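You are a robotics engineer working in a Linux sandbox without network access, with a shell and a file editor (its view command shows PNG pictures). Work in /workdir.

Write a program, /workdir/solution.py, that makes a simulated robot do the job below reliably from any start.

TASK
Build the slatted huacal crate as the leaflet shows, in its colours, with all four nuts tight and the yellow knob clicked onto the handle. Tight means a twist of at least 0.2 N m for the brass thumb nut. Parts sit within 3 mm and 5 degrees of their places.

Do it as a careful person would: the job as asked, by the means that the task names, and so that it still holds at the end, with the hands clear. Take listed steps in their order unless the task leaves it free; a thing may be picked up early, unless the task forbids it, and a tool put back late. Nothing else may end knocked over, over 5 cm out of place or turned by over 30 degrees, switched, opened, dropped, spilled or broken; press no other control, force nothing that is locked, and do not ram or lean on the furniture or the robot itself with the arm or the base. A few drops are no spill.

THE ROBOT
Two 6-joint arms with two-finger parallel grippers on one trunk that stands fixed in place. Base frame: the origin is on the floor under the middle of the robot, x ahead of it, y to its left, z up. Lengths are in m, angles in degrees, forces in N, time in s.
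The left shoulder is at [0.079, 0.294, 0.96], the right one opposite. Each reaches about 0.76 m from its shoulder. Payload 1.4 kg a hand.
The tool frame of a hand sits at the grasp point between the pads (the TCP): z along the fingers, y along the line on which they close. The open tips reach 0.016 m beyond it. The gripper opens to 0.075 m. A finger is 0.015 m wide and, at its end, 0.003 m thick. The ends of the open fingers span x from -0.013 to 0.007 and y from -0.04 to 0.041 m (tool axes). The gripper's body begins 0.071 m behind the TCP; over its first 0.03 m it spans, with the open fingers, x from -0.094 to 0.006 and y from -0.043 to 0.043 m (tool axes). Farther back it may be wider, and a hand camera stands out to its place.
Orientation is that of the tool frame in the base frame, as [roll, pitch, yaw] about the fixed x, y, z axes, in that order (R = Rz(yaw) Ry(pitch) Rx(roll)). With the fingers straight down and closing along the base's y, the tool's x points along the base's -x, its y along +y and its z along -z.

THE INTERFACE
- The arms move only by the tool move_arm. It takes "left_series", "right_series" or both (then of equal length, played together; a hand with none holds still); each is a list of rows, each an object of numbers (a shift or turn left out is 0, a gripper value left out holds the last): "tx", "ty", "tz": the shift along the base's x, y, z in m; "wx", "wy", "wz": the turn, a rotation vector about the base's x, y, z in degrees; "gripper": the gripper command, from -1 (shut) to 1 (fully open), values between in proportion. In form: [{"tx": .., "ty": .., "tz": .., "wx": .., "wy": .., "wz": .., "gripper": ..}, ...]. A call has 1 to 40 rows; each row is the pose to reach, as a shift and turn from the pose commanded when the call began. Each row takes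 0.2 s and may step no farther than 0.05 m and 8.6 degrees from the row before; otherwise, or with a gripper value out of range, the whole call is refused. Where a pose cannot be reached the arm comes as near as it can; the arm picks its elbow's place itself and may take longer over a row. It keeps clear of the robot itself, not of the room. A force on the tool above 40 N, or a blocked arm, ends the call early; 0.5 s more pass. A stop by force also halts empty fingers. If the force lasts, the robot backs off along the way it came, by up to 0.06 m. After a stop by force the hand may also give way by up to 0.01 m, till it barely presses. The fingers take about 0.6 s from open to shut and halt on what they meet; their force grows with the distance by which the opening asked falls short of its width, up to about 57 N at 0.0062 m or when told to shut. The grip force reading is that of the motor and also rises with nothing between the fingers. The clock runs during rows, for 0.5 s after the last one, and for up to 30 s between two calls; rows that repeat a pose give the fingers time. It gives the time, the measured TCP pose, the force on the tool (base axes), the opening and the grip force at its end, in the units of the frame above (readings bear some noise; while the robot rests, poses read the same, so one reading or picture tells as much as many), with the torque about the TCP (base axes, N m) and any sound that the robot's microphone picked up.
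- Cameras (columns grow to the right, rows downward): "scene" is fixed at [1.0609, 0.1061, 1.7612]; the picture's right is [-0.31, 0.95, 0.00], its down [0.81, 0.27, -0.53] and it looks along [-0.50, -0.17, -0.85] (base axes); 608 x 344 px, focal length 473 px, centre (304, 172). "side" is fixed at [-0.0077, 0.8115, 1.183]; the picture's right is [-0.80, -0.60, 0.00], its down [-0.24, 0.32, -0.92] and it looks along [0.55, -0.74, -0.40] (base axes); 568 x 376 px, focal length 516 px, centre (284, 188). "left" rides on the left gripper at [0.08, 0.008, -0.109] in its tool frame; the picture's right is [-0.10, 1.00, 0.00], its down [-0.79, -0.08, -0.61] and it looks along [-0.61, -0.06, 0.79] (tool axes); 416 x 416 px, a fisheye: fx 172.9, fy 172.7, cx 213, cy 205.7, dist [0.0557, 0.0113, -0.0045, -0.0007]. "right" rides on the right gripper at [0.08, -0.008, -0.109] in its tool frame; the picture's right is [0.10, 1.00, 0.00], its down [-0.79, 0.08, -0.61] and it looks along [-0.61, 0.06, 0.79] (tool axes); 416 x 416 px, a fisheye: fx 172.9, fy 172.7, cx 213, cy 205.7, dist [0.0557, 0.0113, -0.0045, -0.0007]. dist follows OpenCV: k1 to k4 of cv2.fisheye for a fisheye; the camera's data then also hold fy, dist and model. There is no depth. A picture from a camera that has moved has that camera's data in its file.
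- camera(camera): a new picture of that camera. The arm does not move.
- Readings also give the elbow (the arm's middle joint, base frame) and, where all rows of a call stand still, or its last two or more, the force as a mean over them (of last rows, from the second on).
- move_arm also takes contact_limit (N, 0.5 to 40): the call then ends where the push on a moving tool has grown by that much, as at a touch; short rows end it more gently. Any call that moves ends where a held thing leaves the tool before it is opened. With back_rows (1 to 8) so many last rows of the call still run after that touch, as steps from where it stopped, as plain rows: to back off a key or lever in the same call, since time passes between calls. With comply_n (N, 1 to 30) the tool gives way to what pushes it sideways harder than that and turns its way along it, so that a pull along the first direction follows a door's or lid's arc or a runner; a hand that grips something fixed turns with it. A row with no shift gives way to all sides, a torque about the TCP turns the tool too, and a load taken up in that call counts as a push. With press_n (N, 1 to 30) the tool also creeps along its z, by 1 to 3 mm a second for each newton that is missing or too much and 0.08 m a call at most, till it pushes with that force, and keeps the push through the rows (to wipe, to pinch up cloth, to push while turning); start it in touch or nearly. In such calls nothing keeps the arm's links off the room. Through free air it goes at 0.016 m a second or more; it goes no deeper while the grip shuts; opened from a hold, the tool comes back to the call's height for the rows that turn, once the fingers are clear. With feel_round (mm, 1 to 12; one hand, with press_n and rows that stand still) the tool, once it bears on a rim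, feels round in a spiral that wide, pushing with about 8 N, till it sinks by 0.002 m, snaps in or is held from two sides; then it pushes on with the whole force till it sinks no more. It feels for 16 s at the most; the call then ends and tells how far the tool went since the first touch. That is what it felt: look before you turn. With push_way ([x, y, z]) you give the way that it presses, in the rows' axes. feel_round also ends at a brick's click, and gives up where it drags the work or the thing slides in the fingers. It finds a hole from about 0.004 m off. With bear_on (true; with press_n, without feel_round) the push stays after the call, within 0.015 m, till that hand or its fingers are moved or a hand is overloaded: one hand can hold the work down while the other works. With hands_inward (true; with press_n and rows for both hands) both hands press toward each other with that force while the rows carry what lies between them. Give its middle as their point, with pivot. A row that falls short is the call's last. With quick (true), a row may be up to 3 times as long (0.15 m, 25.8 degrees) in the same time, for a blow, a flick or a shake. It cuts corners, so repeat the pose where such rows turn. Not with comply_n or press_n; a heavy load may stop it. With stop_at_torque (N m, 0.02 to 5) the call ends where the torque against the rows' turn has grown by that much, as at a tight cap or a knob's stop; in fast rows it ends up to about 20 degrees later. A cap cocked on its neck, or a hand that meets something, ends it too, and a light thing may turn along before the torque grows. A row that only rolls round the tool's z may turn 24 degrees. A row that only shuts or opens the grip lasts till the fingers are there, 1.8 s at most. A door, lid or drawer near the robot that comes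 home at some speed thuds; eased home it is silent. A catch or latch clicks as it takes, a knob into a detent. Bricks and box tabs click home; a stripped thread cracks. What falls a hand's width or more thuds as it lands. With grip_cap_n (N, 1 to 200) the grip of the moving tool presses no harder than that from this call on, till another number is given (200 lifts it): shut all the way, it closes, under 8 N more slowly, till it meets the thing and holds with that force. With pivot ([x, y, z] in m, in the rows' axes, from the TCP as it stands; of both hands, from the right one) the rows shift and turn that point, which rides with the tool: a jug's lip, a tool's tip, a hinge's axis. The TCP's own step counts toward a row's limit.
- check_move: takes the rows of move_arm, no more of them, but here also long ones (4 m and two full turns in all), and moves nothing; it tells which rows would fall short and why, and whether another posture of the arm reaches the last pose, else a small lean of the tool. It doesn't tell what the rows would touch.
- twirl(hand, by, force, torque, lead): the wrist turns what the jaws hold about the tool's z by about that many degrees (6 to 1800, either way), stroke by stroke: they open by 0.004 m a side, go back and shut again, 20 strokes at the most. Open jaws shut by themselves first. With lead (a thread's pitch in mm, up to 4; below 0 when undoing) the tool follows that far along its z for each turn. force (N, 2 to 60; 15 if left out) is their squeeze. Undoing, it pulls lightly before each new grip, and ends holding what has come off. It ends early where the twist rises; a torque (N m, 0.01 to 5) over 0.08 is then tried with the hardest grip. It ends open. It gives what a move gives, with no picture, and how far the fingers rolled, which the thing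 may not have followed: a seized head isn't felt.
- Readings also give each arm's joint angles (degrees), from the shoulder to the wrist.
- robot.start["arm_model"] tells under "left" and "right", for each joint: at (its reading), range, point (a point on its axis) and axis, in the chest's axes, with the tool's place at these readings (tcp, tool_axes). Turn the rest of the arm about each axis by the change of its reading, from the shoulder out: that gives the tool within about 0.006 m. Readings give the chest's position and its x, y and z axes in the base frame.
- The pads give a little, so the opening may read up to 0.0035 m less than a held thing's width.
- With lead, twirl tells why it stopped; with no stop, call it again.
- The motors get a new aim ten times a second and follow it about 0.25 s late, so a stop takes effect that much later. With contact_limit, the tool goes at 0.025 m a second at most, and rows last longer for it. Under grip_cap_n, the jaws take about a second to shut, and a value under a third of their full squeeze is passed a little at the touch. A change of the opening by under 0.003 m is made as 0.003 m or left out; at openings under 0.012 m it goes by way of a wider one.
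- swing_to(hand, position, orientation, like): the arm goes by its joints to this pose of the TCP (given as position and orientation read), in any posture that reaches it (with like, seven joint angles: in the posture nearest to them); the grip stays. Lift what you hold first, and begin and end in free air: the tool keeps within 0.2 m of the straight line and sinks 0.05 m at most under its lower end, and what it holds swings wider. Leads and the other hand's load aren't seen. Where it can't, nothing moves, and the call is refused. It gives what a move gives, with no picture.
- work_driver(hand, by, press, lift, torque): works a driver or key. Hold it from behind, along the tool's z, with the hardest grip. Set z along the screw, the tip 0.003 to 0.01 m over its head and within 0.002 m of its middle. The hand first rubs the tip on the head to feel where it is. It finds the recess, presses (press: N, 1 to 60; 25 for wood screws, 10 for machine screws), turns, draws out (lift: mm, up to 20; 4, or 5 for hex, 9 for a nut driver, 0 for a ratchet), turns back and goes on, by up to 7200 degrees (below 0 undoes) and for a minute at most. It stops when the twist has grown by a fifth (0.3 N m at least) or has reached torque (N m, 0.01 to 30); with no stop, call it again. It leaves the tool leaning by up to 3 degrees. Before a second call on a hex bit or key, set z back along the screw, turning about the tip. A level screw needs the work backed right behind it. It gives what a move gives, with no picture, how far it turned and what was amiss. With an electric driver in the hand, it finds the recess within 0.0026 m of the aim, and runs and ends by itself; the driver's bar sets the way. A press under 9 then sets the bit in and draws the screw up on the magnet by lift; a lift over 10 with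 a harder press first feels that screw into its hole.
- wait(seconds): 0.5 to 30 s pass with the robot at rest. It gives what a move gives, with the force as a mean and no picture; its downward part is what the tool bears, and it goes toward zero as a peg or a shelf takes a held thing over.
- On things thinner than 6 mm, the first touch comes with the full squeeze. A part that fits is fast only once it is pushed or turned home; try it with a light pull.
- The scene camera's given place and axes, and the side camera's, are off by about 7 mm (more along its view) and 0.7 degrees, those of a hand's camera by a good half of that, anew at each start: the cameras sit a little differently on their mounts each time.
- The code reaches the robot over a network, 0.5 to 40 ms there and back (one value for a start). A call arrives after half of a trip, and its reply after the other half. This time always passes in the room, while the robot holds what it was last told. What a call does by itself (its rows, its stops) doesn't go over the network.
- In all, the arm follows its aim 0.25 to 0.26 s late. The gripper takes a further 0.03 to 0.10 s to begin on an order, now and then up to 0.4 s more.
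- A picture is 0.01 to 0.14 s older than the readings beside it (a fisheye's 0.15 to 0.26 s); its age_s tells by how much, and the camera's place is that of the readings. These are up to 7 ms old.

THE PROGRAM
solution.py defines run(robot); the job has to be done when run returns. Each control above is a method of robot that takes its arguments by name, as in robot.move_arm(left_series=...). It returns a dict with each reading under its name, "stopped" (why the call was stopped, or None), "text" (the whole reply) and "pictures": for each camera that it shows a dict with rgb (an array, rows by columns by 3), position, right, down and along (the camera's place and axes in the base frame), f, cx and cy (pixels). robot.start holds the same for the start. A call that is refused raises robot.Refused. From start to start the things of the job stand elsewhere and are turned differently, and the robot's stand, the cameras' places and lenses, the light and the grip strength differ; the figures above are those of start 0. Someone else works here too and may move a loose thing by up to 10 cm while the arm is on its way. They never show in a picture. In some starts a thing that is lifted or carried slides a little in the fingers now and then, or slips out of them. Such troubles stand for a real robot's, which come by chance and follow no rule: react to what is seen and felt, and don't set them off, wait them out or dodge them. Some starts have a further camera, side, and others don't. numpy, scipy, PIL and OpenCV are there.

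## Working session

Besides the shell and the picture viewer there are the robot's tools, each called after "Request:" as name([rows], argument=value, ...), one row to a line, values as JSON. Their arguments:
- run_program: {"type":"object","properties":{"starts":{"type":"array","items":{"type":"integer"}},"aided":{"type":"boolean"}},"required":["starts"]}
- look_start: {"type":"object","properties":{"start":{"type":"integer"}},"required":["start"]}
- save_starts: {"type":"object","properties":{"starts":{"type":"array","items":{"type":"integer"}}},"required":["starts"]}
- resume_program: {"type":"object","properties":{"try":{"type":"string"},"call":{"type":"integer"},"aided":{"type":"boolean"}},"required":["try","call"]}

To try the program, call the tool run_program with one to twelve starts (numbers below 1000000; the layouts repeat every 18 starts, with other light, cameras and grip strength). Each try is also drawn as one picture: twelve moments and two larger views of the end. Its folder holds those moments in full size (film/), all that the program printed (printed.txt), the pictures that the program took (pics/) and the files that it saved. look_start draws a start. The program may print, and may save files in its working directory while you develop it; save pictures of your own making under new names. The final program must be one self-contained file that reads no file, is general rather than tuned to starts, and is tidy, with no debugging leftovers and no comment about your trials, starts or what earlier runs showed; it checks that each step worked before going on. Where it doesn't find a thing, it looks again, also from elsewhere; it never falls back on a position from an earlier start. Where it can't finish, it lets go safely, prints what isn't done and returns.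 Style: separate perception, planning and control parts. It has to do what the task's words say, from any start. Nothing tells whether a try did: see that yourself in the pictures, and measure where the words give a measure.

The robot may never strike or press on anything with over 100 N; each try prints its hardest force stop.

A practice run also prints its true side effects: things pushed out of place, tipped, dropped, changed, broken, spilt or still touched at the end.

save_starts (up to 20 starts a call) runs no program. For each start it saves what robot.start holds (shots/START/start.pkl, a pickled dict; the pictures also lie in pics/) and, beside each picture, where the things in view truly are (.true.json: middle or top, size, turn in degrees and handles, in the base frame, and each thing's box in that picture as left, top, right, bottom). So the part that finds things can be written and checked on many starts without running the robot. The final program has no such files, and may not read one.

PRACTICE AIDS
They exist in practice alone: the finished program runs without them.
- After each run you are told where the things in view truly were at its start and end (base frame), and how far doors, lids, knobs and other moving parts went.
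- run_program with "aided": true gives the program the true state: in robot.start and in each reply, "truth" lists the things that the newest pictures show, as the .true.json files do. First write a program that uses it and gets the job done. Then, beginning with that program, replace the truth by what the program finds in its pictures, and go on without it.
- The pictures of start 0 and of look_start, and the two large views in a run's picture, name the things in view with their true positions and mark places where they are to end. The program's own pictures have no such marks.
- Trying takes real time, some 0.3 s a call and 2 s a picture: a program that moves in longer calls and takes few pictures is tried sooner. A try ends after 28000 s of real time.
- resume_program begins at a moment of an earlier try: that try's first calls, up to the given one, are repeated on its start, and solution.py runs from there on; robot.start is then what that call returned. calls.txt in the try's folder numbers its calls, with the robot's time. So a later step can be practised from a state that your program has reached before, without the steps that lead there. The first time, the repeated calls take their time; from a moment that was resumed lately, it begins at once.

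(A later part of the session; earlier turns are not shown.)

View /workdir/tmp/a.png

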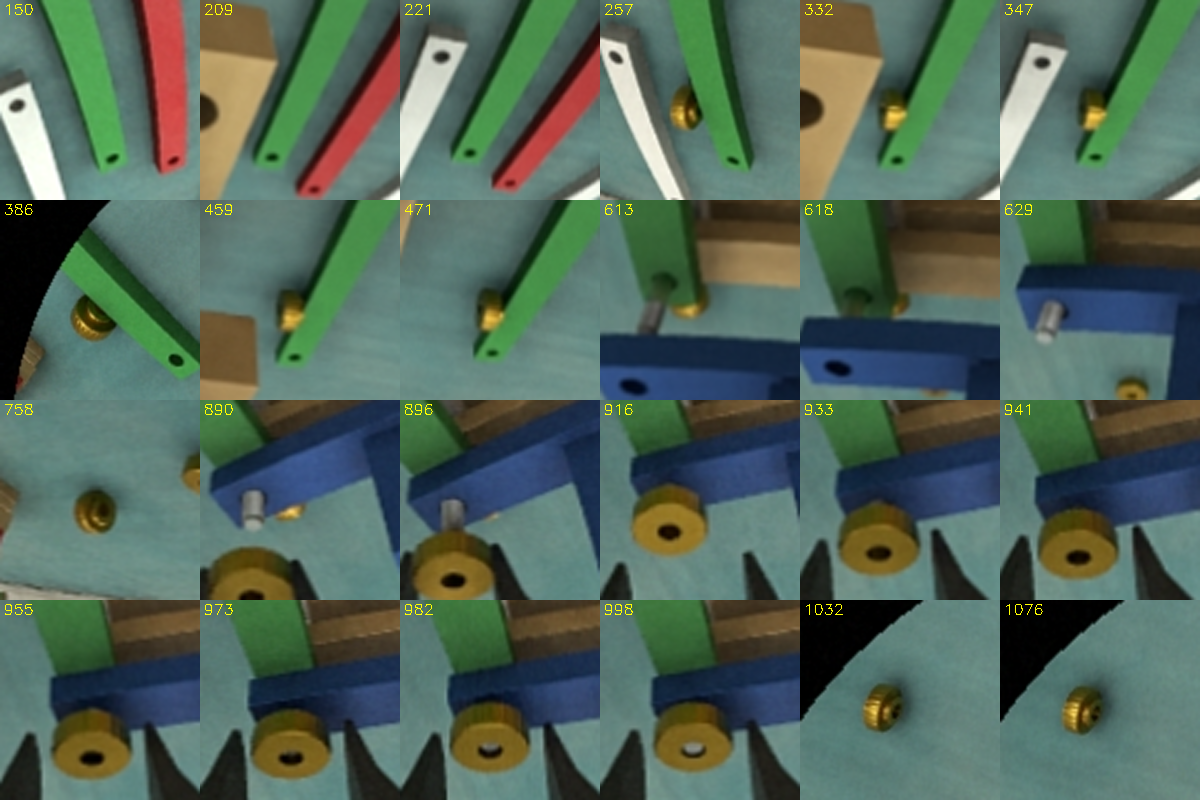

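```bash
cd /workdir; ls; wc -l src/*.py exp/*.py; cat mk.sh; cat exp/base.py exp/run.py exp/e12.py
```

```text
__pycache__
bench
exp
mk.sh
pics
runs
shots
solution.py
src
src_023
start0
tmp
tools_view.py
   102 src/a_geometry.py
    97 src/b_kinematics.py
   163 src/c_parts.py
   349 src/d_vision.py
   203 src/e_detect.py
   289 src/f_world.py
   432 src/g_plan.py
   150 src/h_control.py
   464 src/i_skills.py
   255 src/j_job.py
    19 exp/base.py
    31 exp/crude.py
    17 exp/e1.py
    17 exp/e10.py
    12 exp/e11.py
    18 exp/e12.py
    32 exp/e2.py
    43 exp/e3.py
     6 exp/e4.py
    11 exp/e5.py
     1 exp/e6.py
    31 exp/e7.py
    34 exp/e8.py
    23 exp/e9.py
    58 exp/run.py
    40 exp/simple.py
  2897 total
#!/bin/bash
# usage: mk.sh files... -> solution.py
cd /workdir; cat "$@" > solution.py; python3 -m py_compile solution.py

import pickle, time, os
np.set_printoptions(precision=4, suppress=True, linewidth=170)
class Rec:
    """development recorder"""
    def __init__(self, robot):
        self._r=robot; self.start=robot.start; self.Refused=robot.Refused; self.n=0
        self.f=open('log.pkl','wb'); self._put('start',{},robot.start)
    def _put(self,name,kw,r):
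        r=dict(r); r['pictures']={c:dict({k:v for k,v in p.items() if k!='rgb'},png=cv2.imencode('.png',p['rgb'])[1]) for c,p in r.get('pictures',{}).items()}
        pickle.dump((self.n,name,kw,r),self.f); self.f.flush()
    def __getattr__(self,name):
        fn=getattr(self._r,name)
        def call(**kw):
            r=fn(**kw); self.n+=1; self._put(name,kw,r); return r
        return call

_logf=open('dev.txt','w')
def log(*a): print(*a,file=_logf); _logf.flush()

import traceback, glob
def dump_state(job, robot):
    sc = job.scene; B = sc.bodies
    d = dict(hands=[dict(errors=h.model.errors, drift=h.model.drift, lag=h.lag, mount=h.mount, aim=h.aim, reading={k: v for k, v in h.reading.items() if k != 'pictures'},
                         grasp=h.grasp, load=[(B.index(b), T) for b, T in h.load]) for h in job.hands],
             bodies=[(b.kind, b.pose) for b in B], parts=sc.crate.parts, table=np.packbits(sc.table), clutter=np.packbits(sc.clutter),
             away=[h.side for h in job.worker.away],
             extra={k: v for k, v in vars(job).items() if k not in ('hands', 'scene', 'worker')})
    pickle.dump(d, open('state_%d.pkl' % robot.n, 'wb'))
def load_state(robot, path):
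    d = pickle.load(open(path, 'rb')); hands = []
    un = lambda a: np.unpackbits(a).reshape(MAP_SIZE) > 0
    sc = Scene([Body(k, T) for k, T in d['bodies']], un(d['table']), un(d['clutter']))
    for k, T in d['parts']: sc.crate.add(k, T)
    for side, s in zip(('left', 'right'), d['hands']):
        h = Hand.__new__(Hand); h.robot, h.side, h.model = robot, side, ArmModel(side)
        h.model.set_errors(s['errors']); h.model.drift = s['drift']; h.lag, h.mount, h.aim, h.reading = s['lag'], s['mount'], s['aim'], s['reading']
        h.load = [(sc.bodies[i], T) for i, T in s['load']]; h.grasp = s.get('grasp'); hands.append(h)
    job = Job(hands, sc); job.worker.away = [h for h in hands if h.side in d['away']]
    vars(job).update(d['extra'])
    return job
def resumed(robot):
    if not RESUME or robot.start['time_s'] < 1: return None
    s = os.path.basename(os.getcwd()).split('_start')[-1].split('_')[0]
    for run_, n in RESUME:
        if run_.split('_start')[-1].split('_')[0] == s or len(RESUME) == 1:
            robot.n = n
            return load_state(robot, '/workdir/runs/%s/state_%d.pkl' % (run_, n))
def run(robot):
    robot = Rec(robot)
    job = resumed(robot)
    if job is None:
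        hands = [Hand(robot, s) for s in ('left', 'right')]
        job = Job(hands, survey(hands))
        log('missing', job.scene.missing(), 'station', job.station)
    for k in range(STEPS):
        dump_state(job, robot); log('== step', k, 'call', robot.n, 'cpu', round(time.process_time()), 't', max(h.reading['time_s'] for h in job.hands))
        try:
            if not job.step(): break
        except (Setback, robot.Refused) as e:
            log('SETBACK', robot.n, e); print('setback', robot.n, str(e)[:70]); job.setbacks += 1
            if job.setbacks > MAXBAD: break
            job.recover(robot.Refused)
        except Exception:
            log(traceback.format_exc()); print(traceback.format_exc()[-300:]); break
    dump_state(job, robot); log('== end call', robot.n)
    job.finish(robot.Refused)
    print('left:', [name for name, _ in job.tasks()][:1], 'cpu', round(time.process_time()))
    closing_shots(job, robot)
def closing_shots(job, robot):
    robot.camera(camera='scene')
    crate = job.scene.crate
    if crate.place_of('knob'):
        h = job.hands[0]; p = (crate.pose @ crate.place_of('knob')[0])[:3, 3]
        try:
            job.worker.travel(h, hand_pose(p + (0.03, 0, 0.04), 0, 15), 0.075); job.scene.look(h, crate); log('closing', robot.n); job.worker.park(h)
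        except Setback as e: log(e)
STEPS=90; MAXBAD=8; RESUME=[]
_tighten=Worker.tighten
def tighten(self, hand, seat, helper):
    ok=_tighten(self, hand, seat, helper)
    if os.getcwd().split('_start')[-1] in ('2','5','13') and not getattr(self,'probed',0):
        self.probed=1; crate=self.scene.crate
        places=plan_stroke(hand.model, crate, seat, NUT_GRIP); place=places[len(places)//2]
        self.reach_nut(hand, place, helper)
        for sign,count in ((-1,8),(1,14)):
            hand.grip(0); T=hand.tool; centre=apply(crate.pose,seat[:3,3]); y0=yaw_of(T); out=[]
            for k in range(count):
                G=pose(centre,rot_z(sign*math.radians(2*k)))@pose(-centre)@T
                hand.follow([G,G,G],touching=True); out.append('%.1f:%.2f'%(math.degrees(wrap(yaw_of(hand.tool)-y0)),hand.torque[2]))
                if hand.torque[2]>.42: break
            log('  PROBE',sign,' '.join(out)); self.let_go(hand)
        self.withdraw(hand,.03); ok=_tighten(self, hand, seat, helper)
    return ok
Worker.tighten=tighten
```

```bash
cd /workdir; cat src/a_geometry.py src/b_kinematics.py src/c_parts.py
```

```text
import contextlib
import functools
import itertools
import math

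import cv2
import numpy as np
from numpy.linalg import inv, norm
from scipy.linalg import block_diag
from scipy.optimize import least_squares
from scipy.spatial.transform import Rotation

# --------------------------------------------------------------------------------------
# Geometry
# --------------------------------------------------------------------------------------

UP = np.array([0.0, 0.0, 1.0])


def unit(v):
    v = np.asarray(v, float)
    return v / (norm(v, axis=-1, keepdims=True) + 1e-12)


def rot(vector):
    """Rotation matrix of a rotation vector (radians)."""
    return cv2.Rodrigues(np.asarray(vector, float).reshape(3, 1))[0]


def rotvec(matrix):
    R = matrix[:3, :3]
    axis = np.array([R[2, 1] - R[1, 2], R[0, 2] - R[2, 0], R[1, 0] - R[0, 1]]) / 2
    sine, cosine = math.sqrt(axis @ axis), (R.trace() - 1) / 2
    return axis * math.atan2(sine, cosine) / (sine + 1e-15) if cosine > -0.9 else Rotation.from_matrix(R).as_rotvec()


def rot_x(a):
    return rot([a, 0.0, 0.0])


def rot_y(a):
    return rot([0.0, a, 0.0])


def rot_z(a):
    return rot([0.0, 0.0, a])


def pose(position=(0.0, 0.0, 0.0), rotation=None):
    T = np.eye(4)
    T[:3, 3] = position
    if rotation is not None:
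        T[:3, :3] = rotation
    return T


def apply(T, points):
    return np.asarray(points, float) @ T[:3, :3].T + T[:3, 3]


def shifted(T, shift):
    return pose(T[:3, 3] + shift, T[:3, :3])


def difference(A, B):
    """Shift and rotation vector, in the parent's axes, that take pose A to pose B."""
    return np.r_[B[:3, 3] - A[:3, 3], rotvec(B[:3, :3] @ A[:3, :3].T)]


def displaced(T, step):
    return pose(T[:3, 3] + step[:3], rot(step[3:]) @ T[:3, :3])


def line(A, B, distance, angle):
    """Evenly spaced poses after A up to B, no step longer than the distance or the angle."""
    step = difference(A, B)
    n = max(1, math.ceil(max(norm(step[:3]) / distance, norm(step[3:]) / angle)))
    return np.array([displaced(A, step * k / n) for k in range(1, n + 1)])


def yaw_of(T):
    return math.atan2(T[1, 0], T[0, 0])


def wrap(angle, period=2 * math.pi):
    return (angle + period / 2) % period - period / 2


def placed(states, points):
    """Where points of a thing lie in each of its states (x, y, yaw)."""
    z = (points[:, 0] + 1j * points[:, 1]) * np.exp(1j * states[..., 2:]) + states[..., :1] + 1j * states[..., 1:2]
    return np.stack([z.real, z.imag], -1)


def hand_rotation(heading, lean=0.0, bank=0.0):
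    """Fingers down, camera behind; they lean forward along the heading and bank to its left."""
    return rot_z(heading) @ rot_x(bank) @ rot_y(-lean) @ np.diag([-1.0, 1.0, -1.0])


def hand_pose(position, heading, lean=0.0):
    """The same with a position, and the angles in degrees."""
    return pose(position, hand_rotation(math.radians(heading), math.radians(lean)))

# --------------------------------------------------------------------------------------
# Kinematics
# --------------------------------------------------------------------------------------

class Chain:
    """Closed-form kinematics of one arm. Angles: swing, shoulder, elbow, wrist, side, roll."""

    OFFSET, UPPER, FORE_X, FORE_Z, WRIST, TOOL_X, TOOL_Z = 0.02, 0.264, 0.245, 0.06, 0.074, 0.044, 0.1663
    LOW = np.radians([-140.0, -35.0, 28.0, -88.0, -88.0, -118.0])
    HIGH = np.radians([140.0, 118.0, 175.0, 88.0, 88.0, 118.0])

    def __init__(self, base, mirror):
        self.base = np.asarray(base, float)
        self.mirror = mirror

    def frames(self, q):
        """Points on the six axes, the axes, and the tool's pose."""
        R = rot_z(q[0])
        points, axes = [self.base], [UP]
        p = self.base + R[:, 0] * self.OFFSET
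        for angle, link in ((q[1], (0, 0, self.UPPER)), (q[2] - math.pi / 2, (self.FORE_X, 0, self.FORE_Z)),
                            (q[3] - math.pi / 2, (0, 0, -self.WRIST))):
            points.append(p)
            axes.append(R[:, 1])
            R = R @ rot_y(angle)
            p = p + R @ link
        points += [p, p]
        axes.append(-R[:, 0])
        R = R @ rot_x(-q[4])
        axes.append(-R[:, 2])
        R = R @ rot_z(-q[5]) @ np.diag([-1.0, 1.0, -1.0])
        return np.array(points), np.array(axes), pose(p + R @ (self.TOOL_X, 0, self.TOOL_Z), R)

    def forward(self, q):
        return self.frames(q)[2]

    def inverse(self, T):
        """Joint angles for poses (..., 4, 4), elbow up; NaN where the arm is too short."""
        x, z = T[..., :3, 0], T[..., :3, 2]
        w = T[..., :3, 3] - self.TOOL_X * x - self.TOOL_Z * z - self.base
        swing = np.arctan2(w[..., 1], w[..., 0])
        c, s = np.cos(swing), np.sin(swing)
        z_out, z_side, z_up = z[..., 0] * c + z[..., 1] * s, z[..., 1] * c - z[..., 0] * s, z[..., 2]
        pitch = np.arctan2(-z_out, -z_up)
        side = -np.arcsin(np.clip(z_side, -1, 1))
        hinge = np.stack([np.cos(pitch) * c, np.cos(pitch) * s, -np.sin(pitch)], -1)
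        roll = np.arctan2((hinge * T[..., :3, 1]).sum(-1), -(hinge * x).sum(-1))
        out = np.hypot(w[..., 0], w[..., 1]) - self.OFFSET + self.WRIST * np.sin(pitch)
        up = w[..., 2] + self.WRIST * np.cos(pitch)
        fore = math.hypot(self.FORE_X, self.FORE_Z)
        with np.errstate(invalid='ignore'):
            bend = np.arccos((out ** 2 + up ** 2 - self.UPPER ** 2 - fore ** 2) / (2 * self.UPPER * fore))
        shoulder = np.arctan2(out, up) - np.arctan2(fore * np.sin(bend), self.UPPER + fore * np.cos(bend))
        elbow = bend + math.atan2(self.FORE_Z, self.FORE_X)
        return np.stack([swing, shoulder, elbow, wrap(pitch + math.pi - shoulder - elbow), side, roll], -1)

    def margin(self, q):
        """Least distance (radians) of a joint from its end; negative where out of reach."""
        return np.nan_to_num(np.minimum(q - self.LOW, self.HIGH - q).min(-1), nan=-1.0)


class ArmModel:
    """Where the tool truly is for given joint readings: the chain and its calibration."""

    def __init__(self, side):
        self.sign = 1 if side == 'left' else -1
        self.chain = Chain((0.06, 0.3 * self.sign, 0.96), -self.sign)
        self.set_errors(np.zeros(12))

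    def set_errors(self, errors):
        """A shift and a turn of the arm's base, then the joints' offsets."""
        self.errors = errors
        self.base = displaced(pose(self.chain.base), errors[:6]) @ pose(-self.chain.base)
        self.drift = np.eye(4)

    def tool(self, q):
        return self.drift @ self.base @ self.chain.forward(q + self.errors[6:])

    def joints(self, T):
        return self.chain.inverse(inv(self.drift @ self.base) @ T) - self.errors[6:]

    def margin(self, T):
        return self.chain.margin(self.joints(T))

    def swing(self, A, B, pace):
        """Poses after A up to B with all joints turning evenly."""
        a, b = self.joints(A), self.joints(B)
        step = difference(A, B)
        n = max(1, math.ceil(max(norm(step[:3]), 0.27 * norm(step[3:]), 0.2 * np.abs(b - a).max()) / pace))
        return np.array([self.tool(a + (b - a) * k / n) for k in range(1, n + 1)])

    def bearing(self, point):
        return math.atan2(point[1] - self.chain.base[1], point[0] - self.chain.base[0])

    def distance(self, point):
        return math.hypot(point[1] - self.chain.base[1], point[0] - self.chain.base[0])

# --------------------------------------------------------------------------------------
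# The parts of the kit
# --------------------------------------------------------------------------------------

COLOUR = {'table': (105, 138, 130), 'wood': (213, 188, 129), 'red': (198, 73, 71), 'white': (246, 254, 242),
          'green': (88, 170, 92), 'blue': (55, 92, 154), 'steel': (120, 125, 115), 'thread': (190, 195, 195),
          'brass': (140, 118, 38), 'yellow': (210, 190, 45), 'rod': (144, 103, 69)}

TABLE_Z = 0.74
SLAT_W, SLAT_H = 0.022, 0.014
POST_X, POST_Y, POST_R, POST_TOP, THREAD = 0.095, 0.062, 0.004, 0.127, 0.013
HOLE_R, SLAT_END = 0.0047, 0.013
DECK_TOP, DECK_H, DECK_RIM, PLANK_GAP = 0.016, 0.008, 0.011, 0.002
LUG_W, LUG_T, LUG_TOP, EYE_Z, EYE_R = 0.034, 0.014, 0.066, 0.05, 0.0068
NUT_R, NUT_H, NUT_HEAD, NUT_COLLAR_R, NUT_BORE = 0.013, 0.013, 0.008, 0.007, 0.004
PITCH, NUT_TRAVEL = 0.00125, 0.007
KNOB_R, KNOB_H, KNOB_CAP_R, KNOB_CAP_H = 0.0118, 0.0145, 0.009, 0.003
ROD_R, ROD_L, HEAD_R, HEAD_L, ROD_Z = 0.006, 0.232, 0.012, 0.016, 0.0173
REST_L, REST_W, REST_H, REST_BLOCK, REST_TOP = 0.156, 0.04, 0.004, 0.016, 0.018

KIT = {'floor': 1, 'short': 6, 'red': 2, 'white': 2, 'green': 2, 'blue': 2, 'nut': 4, 'rod': 1, 'knob': 1, 'rest': 1}
LAYERS = ('short', 'red', 'short', 'white', 'short', 'green', 'blue')
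ROUND = ('nut', 'knob')
EDGE, HOLE, GROOVE = 0, 1, 2


class Shape:
    """Solids that hide things, and the points on their edges that a camera can follow."""

    def __init__(self):
        self.boxes, self.cylinders, self.holes, self._edges = [], [], [], []

    def line(self, a, b, faces, kind=EDGE, spacing=0.005):
        a, b = np.asarray(a, float), np.asarray(b, float)
        n = max(1, round(float(norm(b - a)) / spacing))
        for t in (np.arange(n) + 0.5) / n:
            self._edges.append([*(a + t * (b - a)), *unit(b - a), *faces[0], *faces[1], kind])

    def circle(self, centre, axis, radius, kind, count):
        axis = np.asarray(axis, float)
        u = np.roll(np.abs(axis), 1)
        v = np.cross(axis, u)
        for a in (np.arange(count) + 0.5) * 2 * math.pi / count:
            out = u * math.cos(a) + v * math.sin(a)
            self._edges.append([*(centre + radius * out), *np.cross(out, axis), *axis,
                                *(axis if kind == HOLE else out), kind])

    def box(self, centre, size, colour, edges=True):
        centre, half, e = np.asarray(centre, float), np.asarray(size) / 2, np.eye(3)
        self.boxes.append((centre, half, COLOUR[colour]))
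        for i, j, k in ((0, 1, 2), (1, 2, 0), (2, 0, 1)) if edges else ():
            for sj, sk in ((1, 1), (1, -1), (-1, 1), (-1, -1)):
                middle = centre + sj * half[j] * e[j] + sk * half[k] * e[k]
                self.line(middle - half[i] * e[i], middle + half[i] * e[i], (sj * e[j], sk * e[k]))

    def cylinder(self, centre, axis, radius, length, colour, rims=(1, -1), spacing=0.005):
        centre, axis = np.asarray(centre, float), np.asarray(axis, float)
        self.cylinders.append((centre, axis, radius, length / 2, COLOUR[colour], max(2, round(length / spacing))))
        for end in rims:
            self.circle(centre + end * axis * length / 2, end * axis, radius, EDGE, 12 if radius < 0.007 else 24)

    def hole(self, centre, axis, radius):
        self.holes.append((np.asarray(centre, float), np.asarray(axis, float), radius))
        self.circle(np.asarray(centre, float), axis, radius, HOLE, 16)

    def done(self):
        self.edges = np.array(self._edges)
        self.radius = norm(self.edges[:, :3], axis=1).max()
        return self

    def joined(self, other, T):
        """This shape and another one that is set square to it."""
        s, R = Shape(), np.rint(T[:3, :3])
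        s.boxes = self.boxes + [(apply(T, c), np.abs(R) @ half, paint) for c, half, paint in other.boxes]
        s.cylinders = self.cylinders + [(apply(T, c), R @ axis, *more) for c, axis, *more in other.cylinders]
        s.holes = self.holes + [(apply(T, c), R @ axis, radius) for c, axis, radius in other.holes]
        s._edges = self._edges + [[*apply(T, e[:3]), *(e[3:12].reshape(3, 3) @ R.T).ravel(), e[12]] for e in other.edges]
        return s.done()


def slat_shape(half_span, colour, lug=False):
    s = Shape()
    s.box((0, 0, SLAT_H / 2), (2 * (half_span + SLAT_END), SLAT_W, SLAT_H), colour)
    for end in (1, -1):
        s.hole((end * half_span, 0, SLAT_H), UP, HOLE_R)
    if lug:
        s.box((0, 0, (SLAT_H + LUG_TOP) / 2), (LUG_W, LUG_T, LUG_TOP - SLAT_H), colour)
        for face in (1, -1):
            s.hole((0, face * LUG_T / 2, EYE_Z), (0, face, 0), EYE_R)
    return s.done()


def floor_shape():
    s = Shape()
    length, width = 2 * (POST_X + DECK_RIM), 2 * (POST_Y + DECK_RIM)
    s.box((0, 0, DECK_TOP - DECK_H / 2), (length, width, DECK_H), 'wood')
    for k in (-1.5, -0.5, 0.5, 1.5):
        y = k * (width + PLANK_GAP) / 5
        s.line((-length / 2, y, DECK_TOP), (length / 2, y, DECK_TOP), (UP, UP), GROOVE, 0.008)
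    shaft = POST_TOP - THREAD - DECK_TOP
    for x in (POST_X, -POST_X):
        for y in (POST_Y, -POST_Y):
            s.cylinder((x, y, DECK_TOP + shaft / 2), UP, POST_R, shaft, 'steel', ())
            s.cylinder((x, y, POST_TOP - THREAD / 2), UP, POST_R, THREAD, 'thread', (), 0.003)
    return s.done()


def nut_shape():
    s = Shape()
    s.cylinder((0, 0, NUT_H - NUT_HEAD / 2), UP, NUT_R, NUT_HEAD, 'brass')
    s.cylinder((0, 0, (NUT_H - NUT_HEAD) / 2), UP, NUT_COLLAR_R, NUT_H - NUT_HEAD, 'brass', ())
    s.hole((0, 0, NUT_H), UP, NUT_BORE)
    return s.done()


def knob_shape():
    s = Shape()
    s.cylinder((0, 0, KNOB_H / 2), UP, KNOB_R, KNOB_H, 'yellow')
    s.cylinder((0, 0, KNOB_H + KNOB_CAP_H / 2), UP, KNOB_CAP_R, KNOB_CAP_H, 'yellow', ())
    return s.done()


def rod_shape():
    """Along x, the tip ahead."""
    s = Shape()
    s.cylinder((HEAD_L / 2, 0, ROD_Z), (1, 0, 0), ROD_R, ROD_L - HEAD_L, 'rod', (1,))
    s.cylinder(((HEAD_L - ROD_L) / 2, 0, ROD_Z), (1, 0, 0), HEAD_R, HEAD_L, 'rod', spacing=0.003)
    return s.done()


def rest_shape():
    s = Shape()
    s.box((0, 0, REST_H / 2), (REST_L, REST_W, REST_H), 'wood')
    cheek = REST_W / 2 - ROD_R - 0.001
    for x in (1, -1):
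        for y in (1, -1):
            s.box((x * (REST_L - REST_BLOCK) / 2, y * (REST_W - cheek) / 2, (REST_H + REST_TOP) / 2),
                  (REST_BLOCK, cheek, REST_TOP - REST_H), 'wood')
    return s.done()


def kit_shapes():
    shapes = {colour: slat_shape(POST_X, colour) for colour in ('red', 'white', 'green')}
    shapes.update(short=slat_shape(POST_Y, 'wood'), blue=slat_shape(POST_Y, 'blue', True), floor=floor_shape(),
                  nut=nut_shape(), knob=knob_shape(), rod=rod_shape(), rest=rest_shape())
    return shapes


SHAPES = kit_shapes()


def leads(kind):
    """The points of a part that go ahead when it is fitted, and axes whose z points back along its way."""
    if kind == 'rod':
        return np.array([(ROD_L / 2, 0, ROD_Z)]), rot_y(-math.pi / 2)
    return np.array([centre * (1, 1, 0) for centre, axis, _ in SHAPES[kind].holes if axis[2]] or [np.zeros(3)]), np.eye(3)


def lead_offsets(body, goal):
    """How far a part's leading points are from where they'd be at a pose: two ways across its way, and back along it."""
    points, axes = leads(body.kind)
    return (apply(inv(goal) @ body.pose, points) - points) @ axes
```

```bash
cd /workdir; cat src/d_vision.py
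```

```text
# --------------------------------------------------------------------------------------
# Perception: cameras and fitting shapes to pictures
# --------------------------------------------------------------------------------------

LUMA = np.array([0.299, 0.587, 0.114], np.float32)


class View:
    """One picture, its lens, and the camera's pose as given and as found."""

    def __init__(self, picture):
        self.rgb = np.asarray(picture['rgb'], np.float32)
        self.focal = np.array([picture['f'], picture.get('fy', picture['f'])])
        self.centre = np.array([picture['cx'], picture['cy']]) - 0.5
        self.dist = np.asarray(picture['dist']) if picture.get('model') == 'fisheye' else None
        u, _, vt = np.linalg.svd(np.column_stack([picture['right'], picture['down'], picture['along']]))
        self.given = pose(picture['position'], u @ vt)
        self.pose = self.given.copy()
        h, w = self.rgb.shape[:2]
        self.usable = np.zeros((h, w), np.uint8)
        self.usable[3:-3, 3:-3] = 1
        if self.dist is not None:
            v, u = np.mgrid[:h, :w]
            self.usable[np.hypot(u - self.centre[0], v - self.centre[1]) > 0.485 * w] = 0
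        self._balance()

    def _balance(self):
        """Take out brightness and colour cast: the table top gets its nominal colour."""
        x, y = np.mgrid[0.25:0.8:0.01, -0.65:0.65:0.01].reshape(2, -1)
        uv = self.pixels(np.column_stack([x, y, np.full(len(x), TABLE_Z)]))
        colours = self.sample(uv)[self.sees(uv)]
        r, g, b = colours.T
        colours = colours[(g > 1.1 * r) & (b > 0.78 * g) & (b < 1.08 * g) & (g > 45)]
        gain = COLOUR['table'] / np.median(colours, 0) if len(colours) > 30 else np.ones(3)
        self.ceiling = float(252 * gain.min())
        self.rgb = np.minimum(self.rgb * gain.astype(np.float32), self.ceiling)

    def _bend(self, theta):
        return theta * np.polyval(np.r_[self.dist[::-1], 1.0], theta * theta)

    def project(self, p):
        """Pixels of points given in the camera's frame."""
        if self.dist is None:
            return self.centre + self.focal * p[..., :2] / np.maximum(p[..., 2:], 1e-3)
        r = np.hypot(p[..., :1], p[..., 1:2]) + 1e-12
        return self.centre + self.focal * p[..., :2] * (self._bend(np.minimum(np.arctan2(r, p[..., 2:]), 1.5)) / r)

    def pixels(self, points):
        return self.project(apply(inv(self.pose), points))

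    def slopes(self, p):
        """Pixels, and how they move with the points (camera's frame)."""
        uv = self.project(p)
        return uv, np.stack([(self.project(p + 1e-5 * e) - uv) / 1e-5 for e in np.eye(3)], -1)

    def rays(self, uv):
        """Directions in the base frame."""
        xy = (np.asarray(uv, float) - self.centre) / self.focal
        if self.dist is None:
            d = unit(np.concatenate([xy, np.ones_like(xy[..., :1])], -1))
        else:
            r = norm(xy, axis=-1, keepdims=True) + 1e-12
            grid = np.linspace(0, 1.5, 600)
            theta = np.interp(r, self._bend(grid), grid)
            d = np.concatenate([xy / r * np.sin(theta), np.cos(theta)], -1)
        return d @ self.pose[:3, :3].T

    def on_plane(self, uv, z):
        d = self.rays(uv)
        return self.pose[:3, 3] + d * ((z - self.pose[2, 3]) / np.minimum(d[..., 2:], -1e-3))

    def sees(self, uv):
        h, w = self.usable.shape
        ij = np.rint(uv).astype(int)
        return self.usable[np.clip(ij[..., 1], 0, h - 1), np.clip(ij[..., 0], 0, w - 1)] > 0

    def sample(self, uv, image=None):
        image = self.rgb if image is None else image
        if not uv.size:
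            return np.zeros(uv.shape[:-1] + image.shape[2:], np.float32)
        grid = np.asarray(uv, np.float32).reshape(uv.shape[0], -1, 2)
        values = cv2.remap(image, grid, None, cv2.INTER_LINEAR, borderMode=cv2.BORDER_REPLICATE)
        return values.reshape(uv.shape[:-1] + image.shape[2:])


class Body:
    """A part and where it is believed to be. Its freedoms are given in its own axes."""

    def __init__(self, kind, T, shape=None):
        self.kind, self.shape, self.pose = kind, shape or SHAPES[kind], T
        self.doubt, self.parts = np.zeros(6), []

    def may_slide(self, distance, angle):
        self.doubt = np.array([distance, distance, 0.0, 0.0, 0.0, 0.0 if self.kind in ROUND else angle])
        return self

    @property
    def position(self):
        return self.pose[:3, 3]


def cast(origin, rays, bodies):
    """What each ray meets first: distance, a number for the face, the colour expected, the body."""
    n = len(rays)
    depth = (TABLE_Z - origin[2]) / np.minimum(rays[:, 2], -1e-3)
    face, owner = np.zeros(n, int), np.full(n, -1)
    colour = np.tile(np.array(COLOUR['table'], float), (n, 1))
    number = 0
    for index, body in enumerate(bodies):
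        R, towards = body.pose[:3, :3], body.position - origin
        near = np.flatnonzero(towards @ towards - np.maximum(rays @ towards, 0) ** 2 < (body.shape.radius + 0.003) ** 2)
        if not len(near):
            continue
        o, d = -towards @ R, rays[near] @ R
        d[d == 0] = 1e-9

        def enter(hit, t, normal, side, paint):
            hit = hit & (t > 0) & (t < depth[near])
            i = near[hit]
            depth[i], face[i], owner[i] = t[hit], number + side[hit], index
            colour[i] = np.outer(0.55 + 0.45 * np.maximum(normal[hit] @ R[2], 0), paint)

        for centre, half, paint in body.shape.boxes:
            middle, spread = (centre - o) / d, half / np.abs(d)
            side = (middle - spread).argmax(1)
            t = (middle - spread).max(1)
            number += 4
            enter(t < (middle + spread).min(1), t, -np.eye(3)[side] * np.sign(d), side, paint)
        for centre, axis, radius, half, paint, _ in body.shape.cylinders:
            oa, da = (o - centre) @ axis, d @ axis
            op, dp = o - centre - oa * axis, d - np.outer(da, axis)
            a, b = 1 - da * da + 1e-12, dp @ op
            square = b * b - a * (op @ op - radius ** 2)
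            root = np.sqrt(np.maximum(square, 0))
            wall, cap = (-b - root) / a, -oa / da - half / np.abs(da)
            t, side = np.maximum(wall, cap), (cap > wall).astype(int)
            normal = np.where(side[:, None], -np.outer(np.sign(da), axis), (op + t[:, None] * dp) / radius)
            number += 4
            enter((square > 0) & (t < np.minimum((root - b) / a, -oa / da + half / np.abs(da))), t, normal, side, paint)
        for centre, axis, radius in body.shape.holes:
            offset = o + depth[near, None] * d - centre
            i = near[(owner[near] == index) & (np.abs(offset @ axis) < 1e-4) & ((offset ** 2).sum(1) < radius ** 2)]
            number += 1
            face[i] = -number
            colour[i] *= 0.25
    return depth, face, colour, owner


def edge_points(body, eye):
    """Points (body's frame), tangents and kinds of the edges that face a camera at eye."""
    eye = apply(inv(body.pose), eye)
    e = body.shape.edges
    sight = unit(eye - e[:, :3])
    facing = np.maximum((sight * e[:, 6:9]).sum(1), (sight * e[:, 9:12]).sum(1))
    e = e[facing > np.where(e[:, 12] == EDGE, 0.05, 0.25)]
    points, tangents, kinds = [e[:, :3]], [e[:, 3:6]], [e[:, 12]]
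    for centre, axis, radius, half, _, count in body.shape.cylinders:
        out = eye - centre - ((eye - centre) @ axis) * axis
        c = radius / norm(out)
        if c < 0.8:
            along = centre + np.outer((2 * np.arange(count) + 1 - count) * half / count, axis)
            for side in (1, -1):
                points.append(along + radius * (c * unit(out) + side * math.sqrt(1 - c * c) * np.cross(axis, unit(out))))
                tangents.append(np.tile(axis, (count, 1)))
                kinds.append(np.full(count, EDGE))
    return np.vstack(points), np.vstack(tangents), np.concatenate(kinds).astype(int)


class Edges:
    """The edge points of some bodies that one view should show, and where it does show them."""

    def __init__(self, view, bodies, others=()):
        self.view, self.bodies = view, bodies
        eye = view.pose[:3, 3]
        parts = [edge_points(b, eye) for b in bodies]
        self.owner = np.concatenate([np.full(len(p[0]), i) for i, p in enumerate(parts)])
        self.local, self.tangent, self.kind = (np.concatenate([p[k] for p in parts]) for k in range(3))
        self._keep(view.sees(view.pixels(self.points())))
        uv, normal = self._in_picture()
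        probes = uv[:, None] + np.array([0, -0.7, 0.7, -2.8, 2.8])[:, None] * normal[:, None]
        depth, face, colour, owner = cast(eye, view.rays(probes).reshape(-1, 3), list(bodies) + list(others))
        depth, face, colour, owner = depth.reshape(-1, 5), face.reshape(-1, 5), colour.reshape(-1, 5, 3), owner.reshape(-1, 5)
        self.outer = owner[:, 1] != owner[:, 2]
        self.before, self.after = np.minimum(colour[:, 1], view.ceiling), np.minimum(colour[:, 2], view.ceiling)
        crowded = (face[:, 1] != face[:, 3]) | (face[:, 2] != face[:, 4])
        self.weight = np.where(self.kind == HOLE, 1.5, np.where(crowded, 0.35, 1.0))
        distance = norm(self.points() - eye, axis=1)
        contrast = norm(self.after - self.before, axis=1)
        self._keep((depth[:, 0] > distance - 0.0015) & (depth[:, 1:3].min(1) > distance - 0.008)
                   & ((contrast > 25) | (self.kind == GROOVE)) & view.sees(probes[:, 3]) & view.sees(probes[:, 4]))

    def _keep(self, chosen):
        for name in ('owner', 'local', 'tangent', 'kind', 'before', 'after', 'weight', 'outer'):
            if hasattr(self, name):
                setattr(self, name, getattr(self, name)[chosen])

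    def _turned(self, vectors):
        return np.einsum('nij,nj->ni', np.array([b.pose[:3, :3] for b in self.bodies])[self.owner], vectors)

    def points(self):
        return self._turned(self.local) + np.array([b.position for b in self.bodies])[self.owner]

    def _in_picture(self):
        points = self.points()
        uv = self.view.pixels(points)
        along = unit(self.view.pixels(points + 1e-4 * self._turned(self.tangent)) - uv)
        return uv, along[:, ::-1] * (-1, 1)

    def search(self, reach):
        """Look up to reach pixels to each side of every point for the expected change of colour."""
        uv, self.normal = self._in_picture()
        self.target, self.found = uv, np.zeros(len(uv), bool)
        if not len(uv):
            return
        offsets = np.arange(-math.ceil(reach) - 2.5, math.ceil(reach) + 2.6, 0.5)
        line = uv[:, None] + offsets[:, None] * self.normal[:, None]
        aside = 0.7 * (self.normal[:, ::-1] * (1, -1))[:, None]
        profile = sum(self.view.sample(line + k * aside) for k in (-1, 0, 1)) / 3
        change = self.after - self.before
        size = norm(change, axis=1, keepdims=True) + 1e-6
        step = profile[:, 5:-3] - profile[:, 3:-5] + 0.5 * (profile[:, 6:-2] - profile[:, 2:-6])
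        response = (step * (change / size)[:, None]).sum(2) / (1.2 * size)
        luma = profile @ LUMA
        valley = (np.minimum(luma[:, :-8] + luma[:, 1:-7], luma[:, 8:] + luma[:, 7:-1]) / 2
                  - (luma[:, 3:-5] + 2 * luma[:, 4:-4] + luma[:, 5:-3]) / 4)
        groove = self.kind == GROOVE
        response[groove] = valley[groove] / 60
        offsets = offsets[5:-5]
        middle = response[:, 1:-1]
        peak = (middle >= response[:, :-2]) & (middle > response[:, 2:]) & self.view.sees(line[:, 5:-5])
        score = np.where(peak & (middle > 0.2), np.minimum(middle, 1.0) * np.exp(-0.7 * (offsets / reach) ** 2), 0)
        best, rows = score.argmax(1), np.arange(len(uv))
        a, b, c = (response[rows, best + k] for k in range(3))
        shift = offsets[best] + 0.25 * (a - c) / np.minimum(a - 2 * b + c, -1e-6)
        self.found = score[rows, best] > 0
        self.target = uv + np.where(self.found, shift, 0)[:, None] * self.normal

    def equations(self):
        """Misfits in pixels, and their slopes by the camera's and the owner's own six freedoms."""
        view, T = self.view, self.view.pose
        p = apply(inv(T), self.points())
        uv, slopes = view.slopes(p)
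        g = np.einsum('ni,nij->nj', self.normal, slopes)
        turns = np.array([b.pose[:3, :3] for b in self.bodies])[self.owner]
        h = np.einsum('nj,nji->ni', g @ T[:3, :3].T, turns)
        misfit = ((uv - self.target) * self.normal).sum(1)
        return misfit, np.hstack([-g, np.cross(g, p), h, np.cross(self.local, h)])

    def agreement(self, tolerance=1.0):
        """For each body: how many of its points fit, and how many should be seen."""
        good = self.found & (np.abs(self.equations()[0]) < tolerance)
        return (np.bincount(self.owner, good, len(self.bodies)), np.bincount(self.owner, None, len(self.bodies)))


class Outline(Edges):
    """Only the outline: brass in the shade of the hand shows nothing within it."""

    def __init__(self, view, bodies, others=()):
        super().__init__(view, bodies, others)
        self._keep(self.outer)


def own_step(A, B):
    """The step in A's own axes that takes it to B."""
    return difference(np.eye(4), inv(A) @ B)


def fit_views(views, shown, camera_spread, reaches, others=(), edge_type=Edges):
    """Move the cameras (within their covariance) and the bodies (within their doubts) till the edges meet the pictures."""
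    bodies = list(dict.fromkeys(body for group in shown for body in group))
    movers = list(views) + bodies
    priors = [m.pose.copy() for m in movers]
    spread = block_diag(camera_spread, *(np.diag(b.doubt ** 2) for b in bodies))
    free = np.flatnonzero(np.diag(spread) > 0)
    stiffness = np.linalg.inv(spread[np.ix_(free, free)])
    for round_, reach in enumerate(reaches):
        if round_ in (0, len(reaches) - 2):
            edges = [edge_type(view, group, others) for view, group in zip(views, shown)]
        for e in edges:
            e.search(reach)
        for scale in (0.6 * reach, 0.35 * reach, 0.3 * reach):
            information, pull = np.zeros_like(spread), np.zeros(len(spread))
            for k, e in enumerate(edges):
                misfit, slopes = e.equations()
                weight = e.found * e.weight / (1 + (misfit / scale) ** 2) ** 2 / 0.7 ** 2
                for i, body in enumerate(e.bodies):
                    own = e.owner == i
                    at = (6 * np.array([[k], [movers.index(body)]]) + np.arange(6)).ravel()
                    information[np.ix_(at, at)] += slopes[own].T @ (slopes[own] * weight[own, None])
                    pull[at] += slopes[own].T @ (weight * misfit)[own]
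            strayed = np.concatenate([own_step(p, m.pose) for p, m in zip(priors, movers)])[free]
            step = np.zeros(len(spread))
            step[free] = -np.linalg.solve(information[np.ix_(free, free)] + stiffness, pull[free] + stiffness @ strayed)
            for mover, s in zip(movers, step.reshape(-1, 6)):
                mover.pose = mover.pose @ pose(s[:3], rot(s[3:]))
    return edges


def fit(view, bodies, camera_doubt=(0, 0), reaches=(5, 3, 2, 1.5), others=(), edge_type=Edges):
    """The same for one view, whose camera is in doubt by a distance and an angle."""
    return fit_views([view], [bodies], np.diag(np.repeat(camera_doubt, 3) ** 2.0), reaches, others, edge_type)[0]


# --------------------------------------------------------------------------------------
# Perception: the hand in its own camera
# --------------------------------------------------------------------------------------

# A finger's outline (mm, from its pad): down its back, round the tip, up its inner edge.
FINGER_OUTLINE = np.array([(7.9, 19.0, -44.9), (8.0, 11.0, -26.3), (7.8, 6.3, -14.4), (7.6, 2.8, 6.2), (7.7, 1.7, 11.2),
                           (6.3, 0.8, 14.0), (4.3, 0.3, 15.1), (-5.0, 0.1, 14.8), (-18.0, -0.1, -1.3),
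                           (-55.9, 2.4, -44.2)]) / 1000
FINGER_ROOT = np.array([(-90, 2, -62), (8, 3, -66), (9, 23.5, -66), (9, 23.5, -56)]) / 1000


def fingers(points, opening):
    """The points of one finger, on both fingers."""
    return [(points + (0, opening / 2, 0)) * (1, side, 1) for side in (1, -1)]


class FingerEdges(Edges):
    """The dark fingers against whatever lies behind them."""

    def __init__(self, view, bodies, others=()):
        self.view, self.bodies = view, bodies
        edges = bodies[0].shape.edges
        self.local, self.tangent, self.kind = edges[:, :3], edges[:, 3:6], edges[:, 12].astype(int)
        self.owner, self.weight = np.zeros(len(edges), int), np.ones(len(edges))
        self.before, self.after = np.full((len(edges), 3), 45.0), np.full((len(edges), 3), 95.0)


def camera_mount(view, tool, opening):
    """The camera's true pose on the hand, from where its picture shows the open fingers."""
    shape = Shape()
    for outline, order in zip(fingers(FINGER_OUTLINE, opening), (1, -1)):
        for a, b in zip(outline[::order], outline[::order][1:]):
            shape.line(a, b, (UP, UP), spacing=0.0015)
    hand = Body('fingers', tool, shape.done())
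    fit(view, [hand], (0.003, 0.005), (9, 7, 5, 3, 2, 1.5), edge_type=FingerEdges)
    return inv(tool) @ view.pose


def hide_gripper(view, tool, opening):
    """Mark the part of a hand camera's picture that the gripper covers."""
    mask = np.zeros_like(view.usable)
    palm = [(0.008, y, -0.054) for y in np.linspace(-0.045, 0.045, 7)] + [(0.03, 0.07, -0.16), (0.03, -0.07, -0.16)]
    for outline in fingers(np.vstack([FINGER_OUTLINE, FINGER_ROOT]), opening) + [np.array(palm)]:
        cv2.fillPoly(mask, [np.rint(view.pixels(apply(tool, outline))).astype(np.int32)], 1)
    view.usable[cv2.dilate(mask, np.ones((5, 5))) > 0] = 0
```

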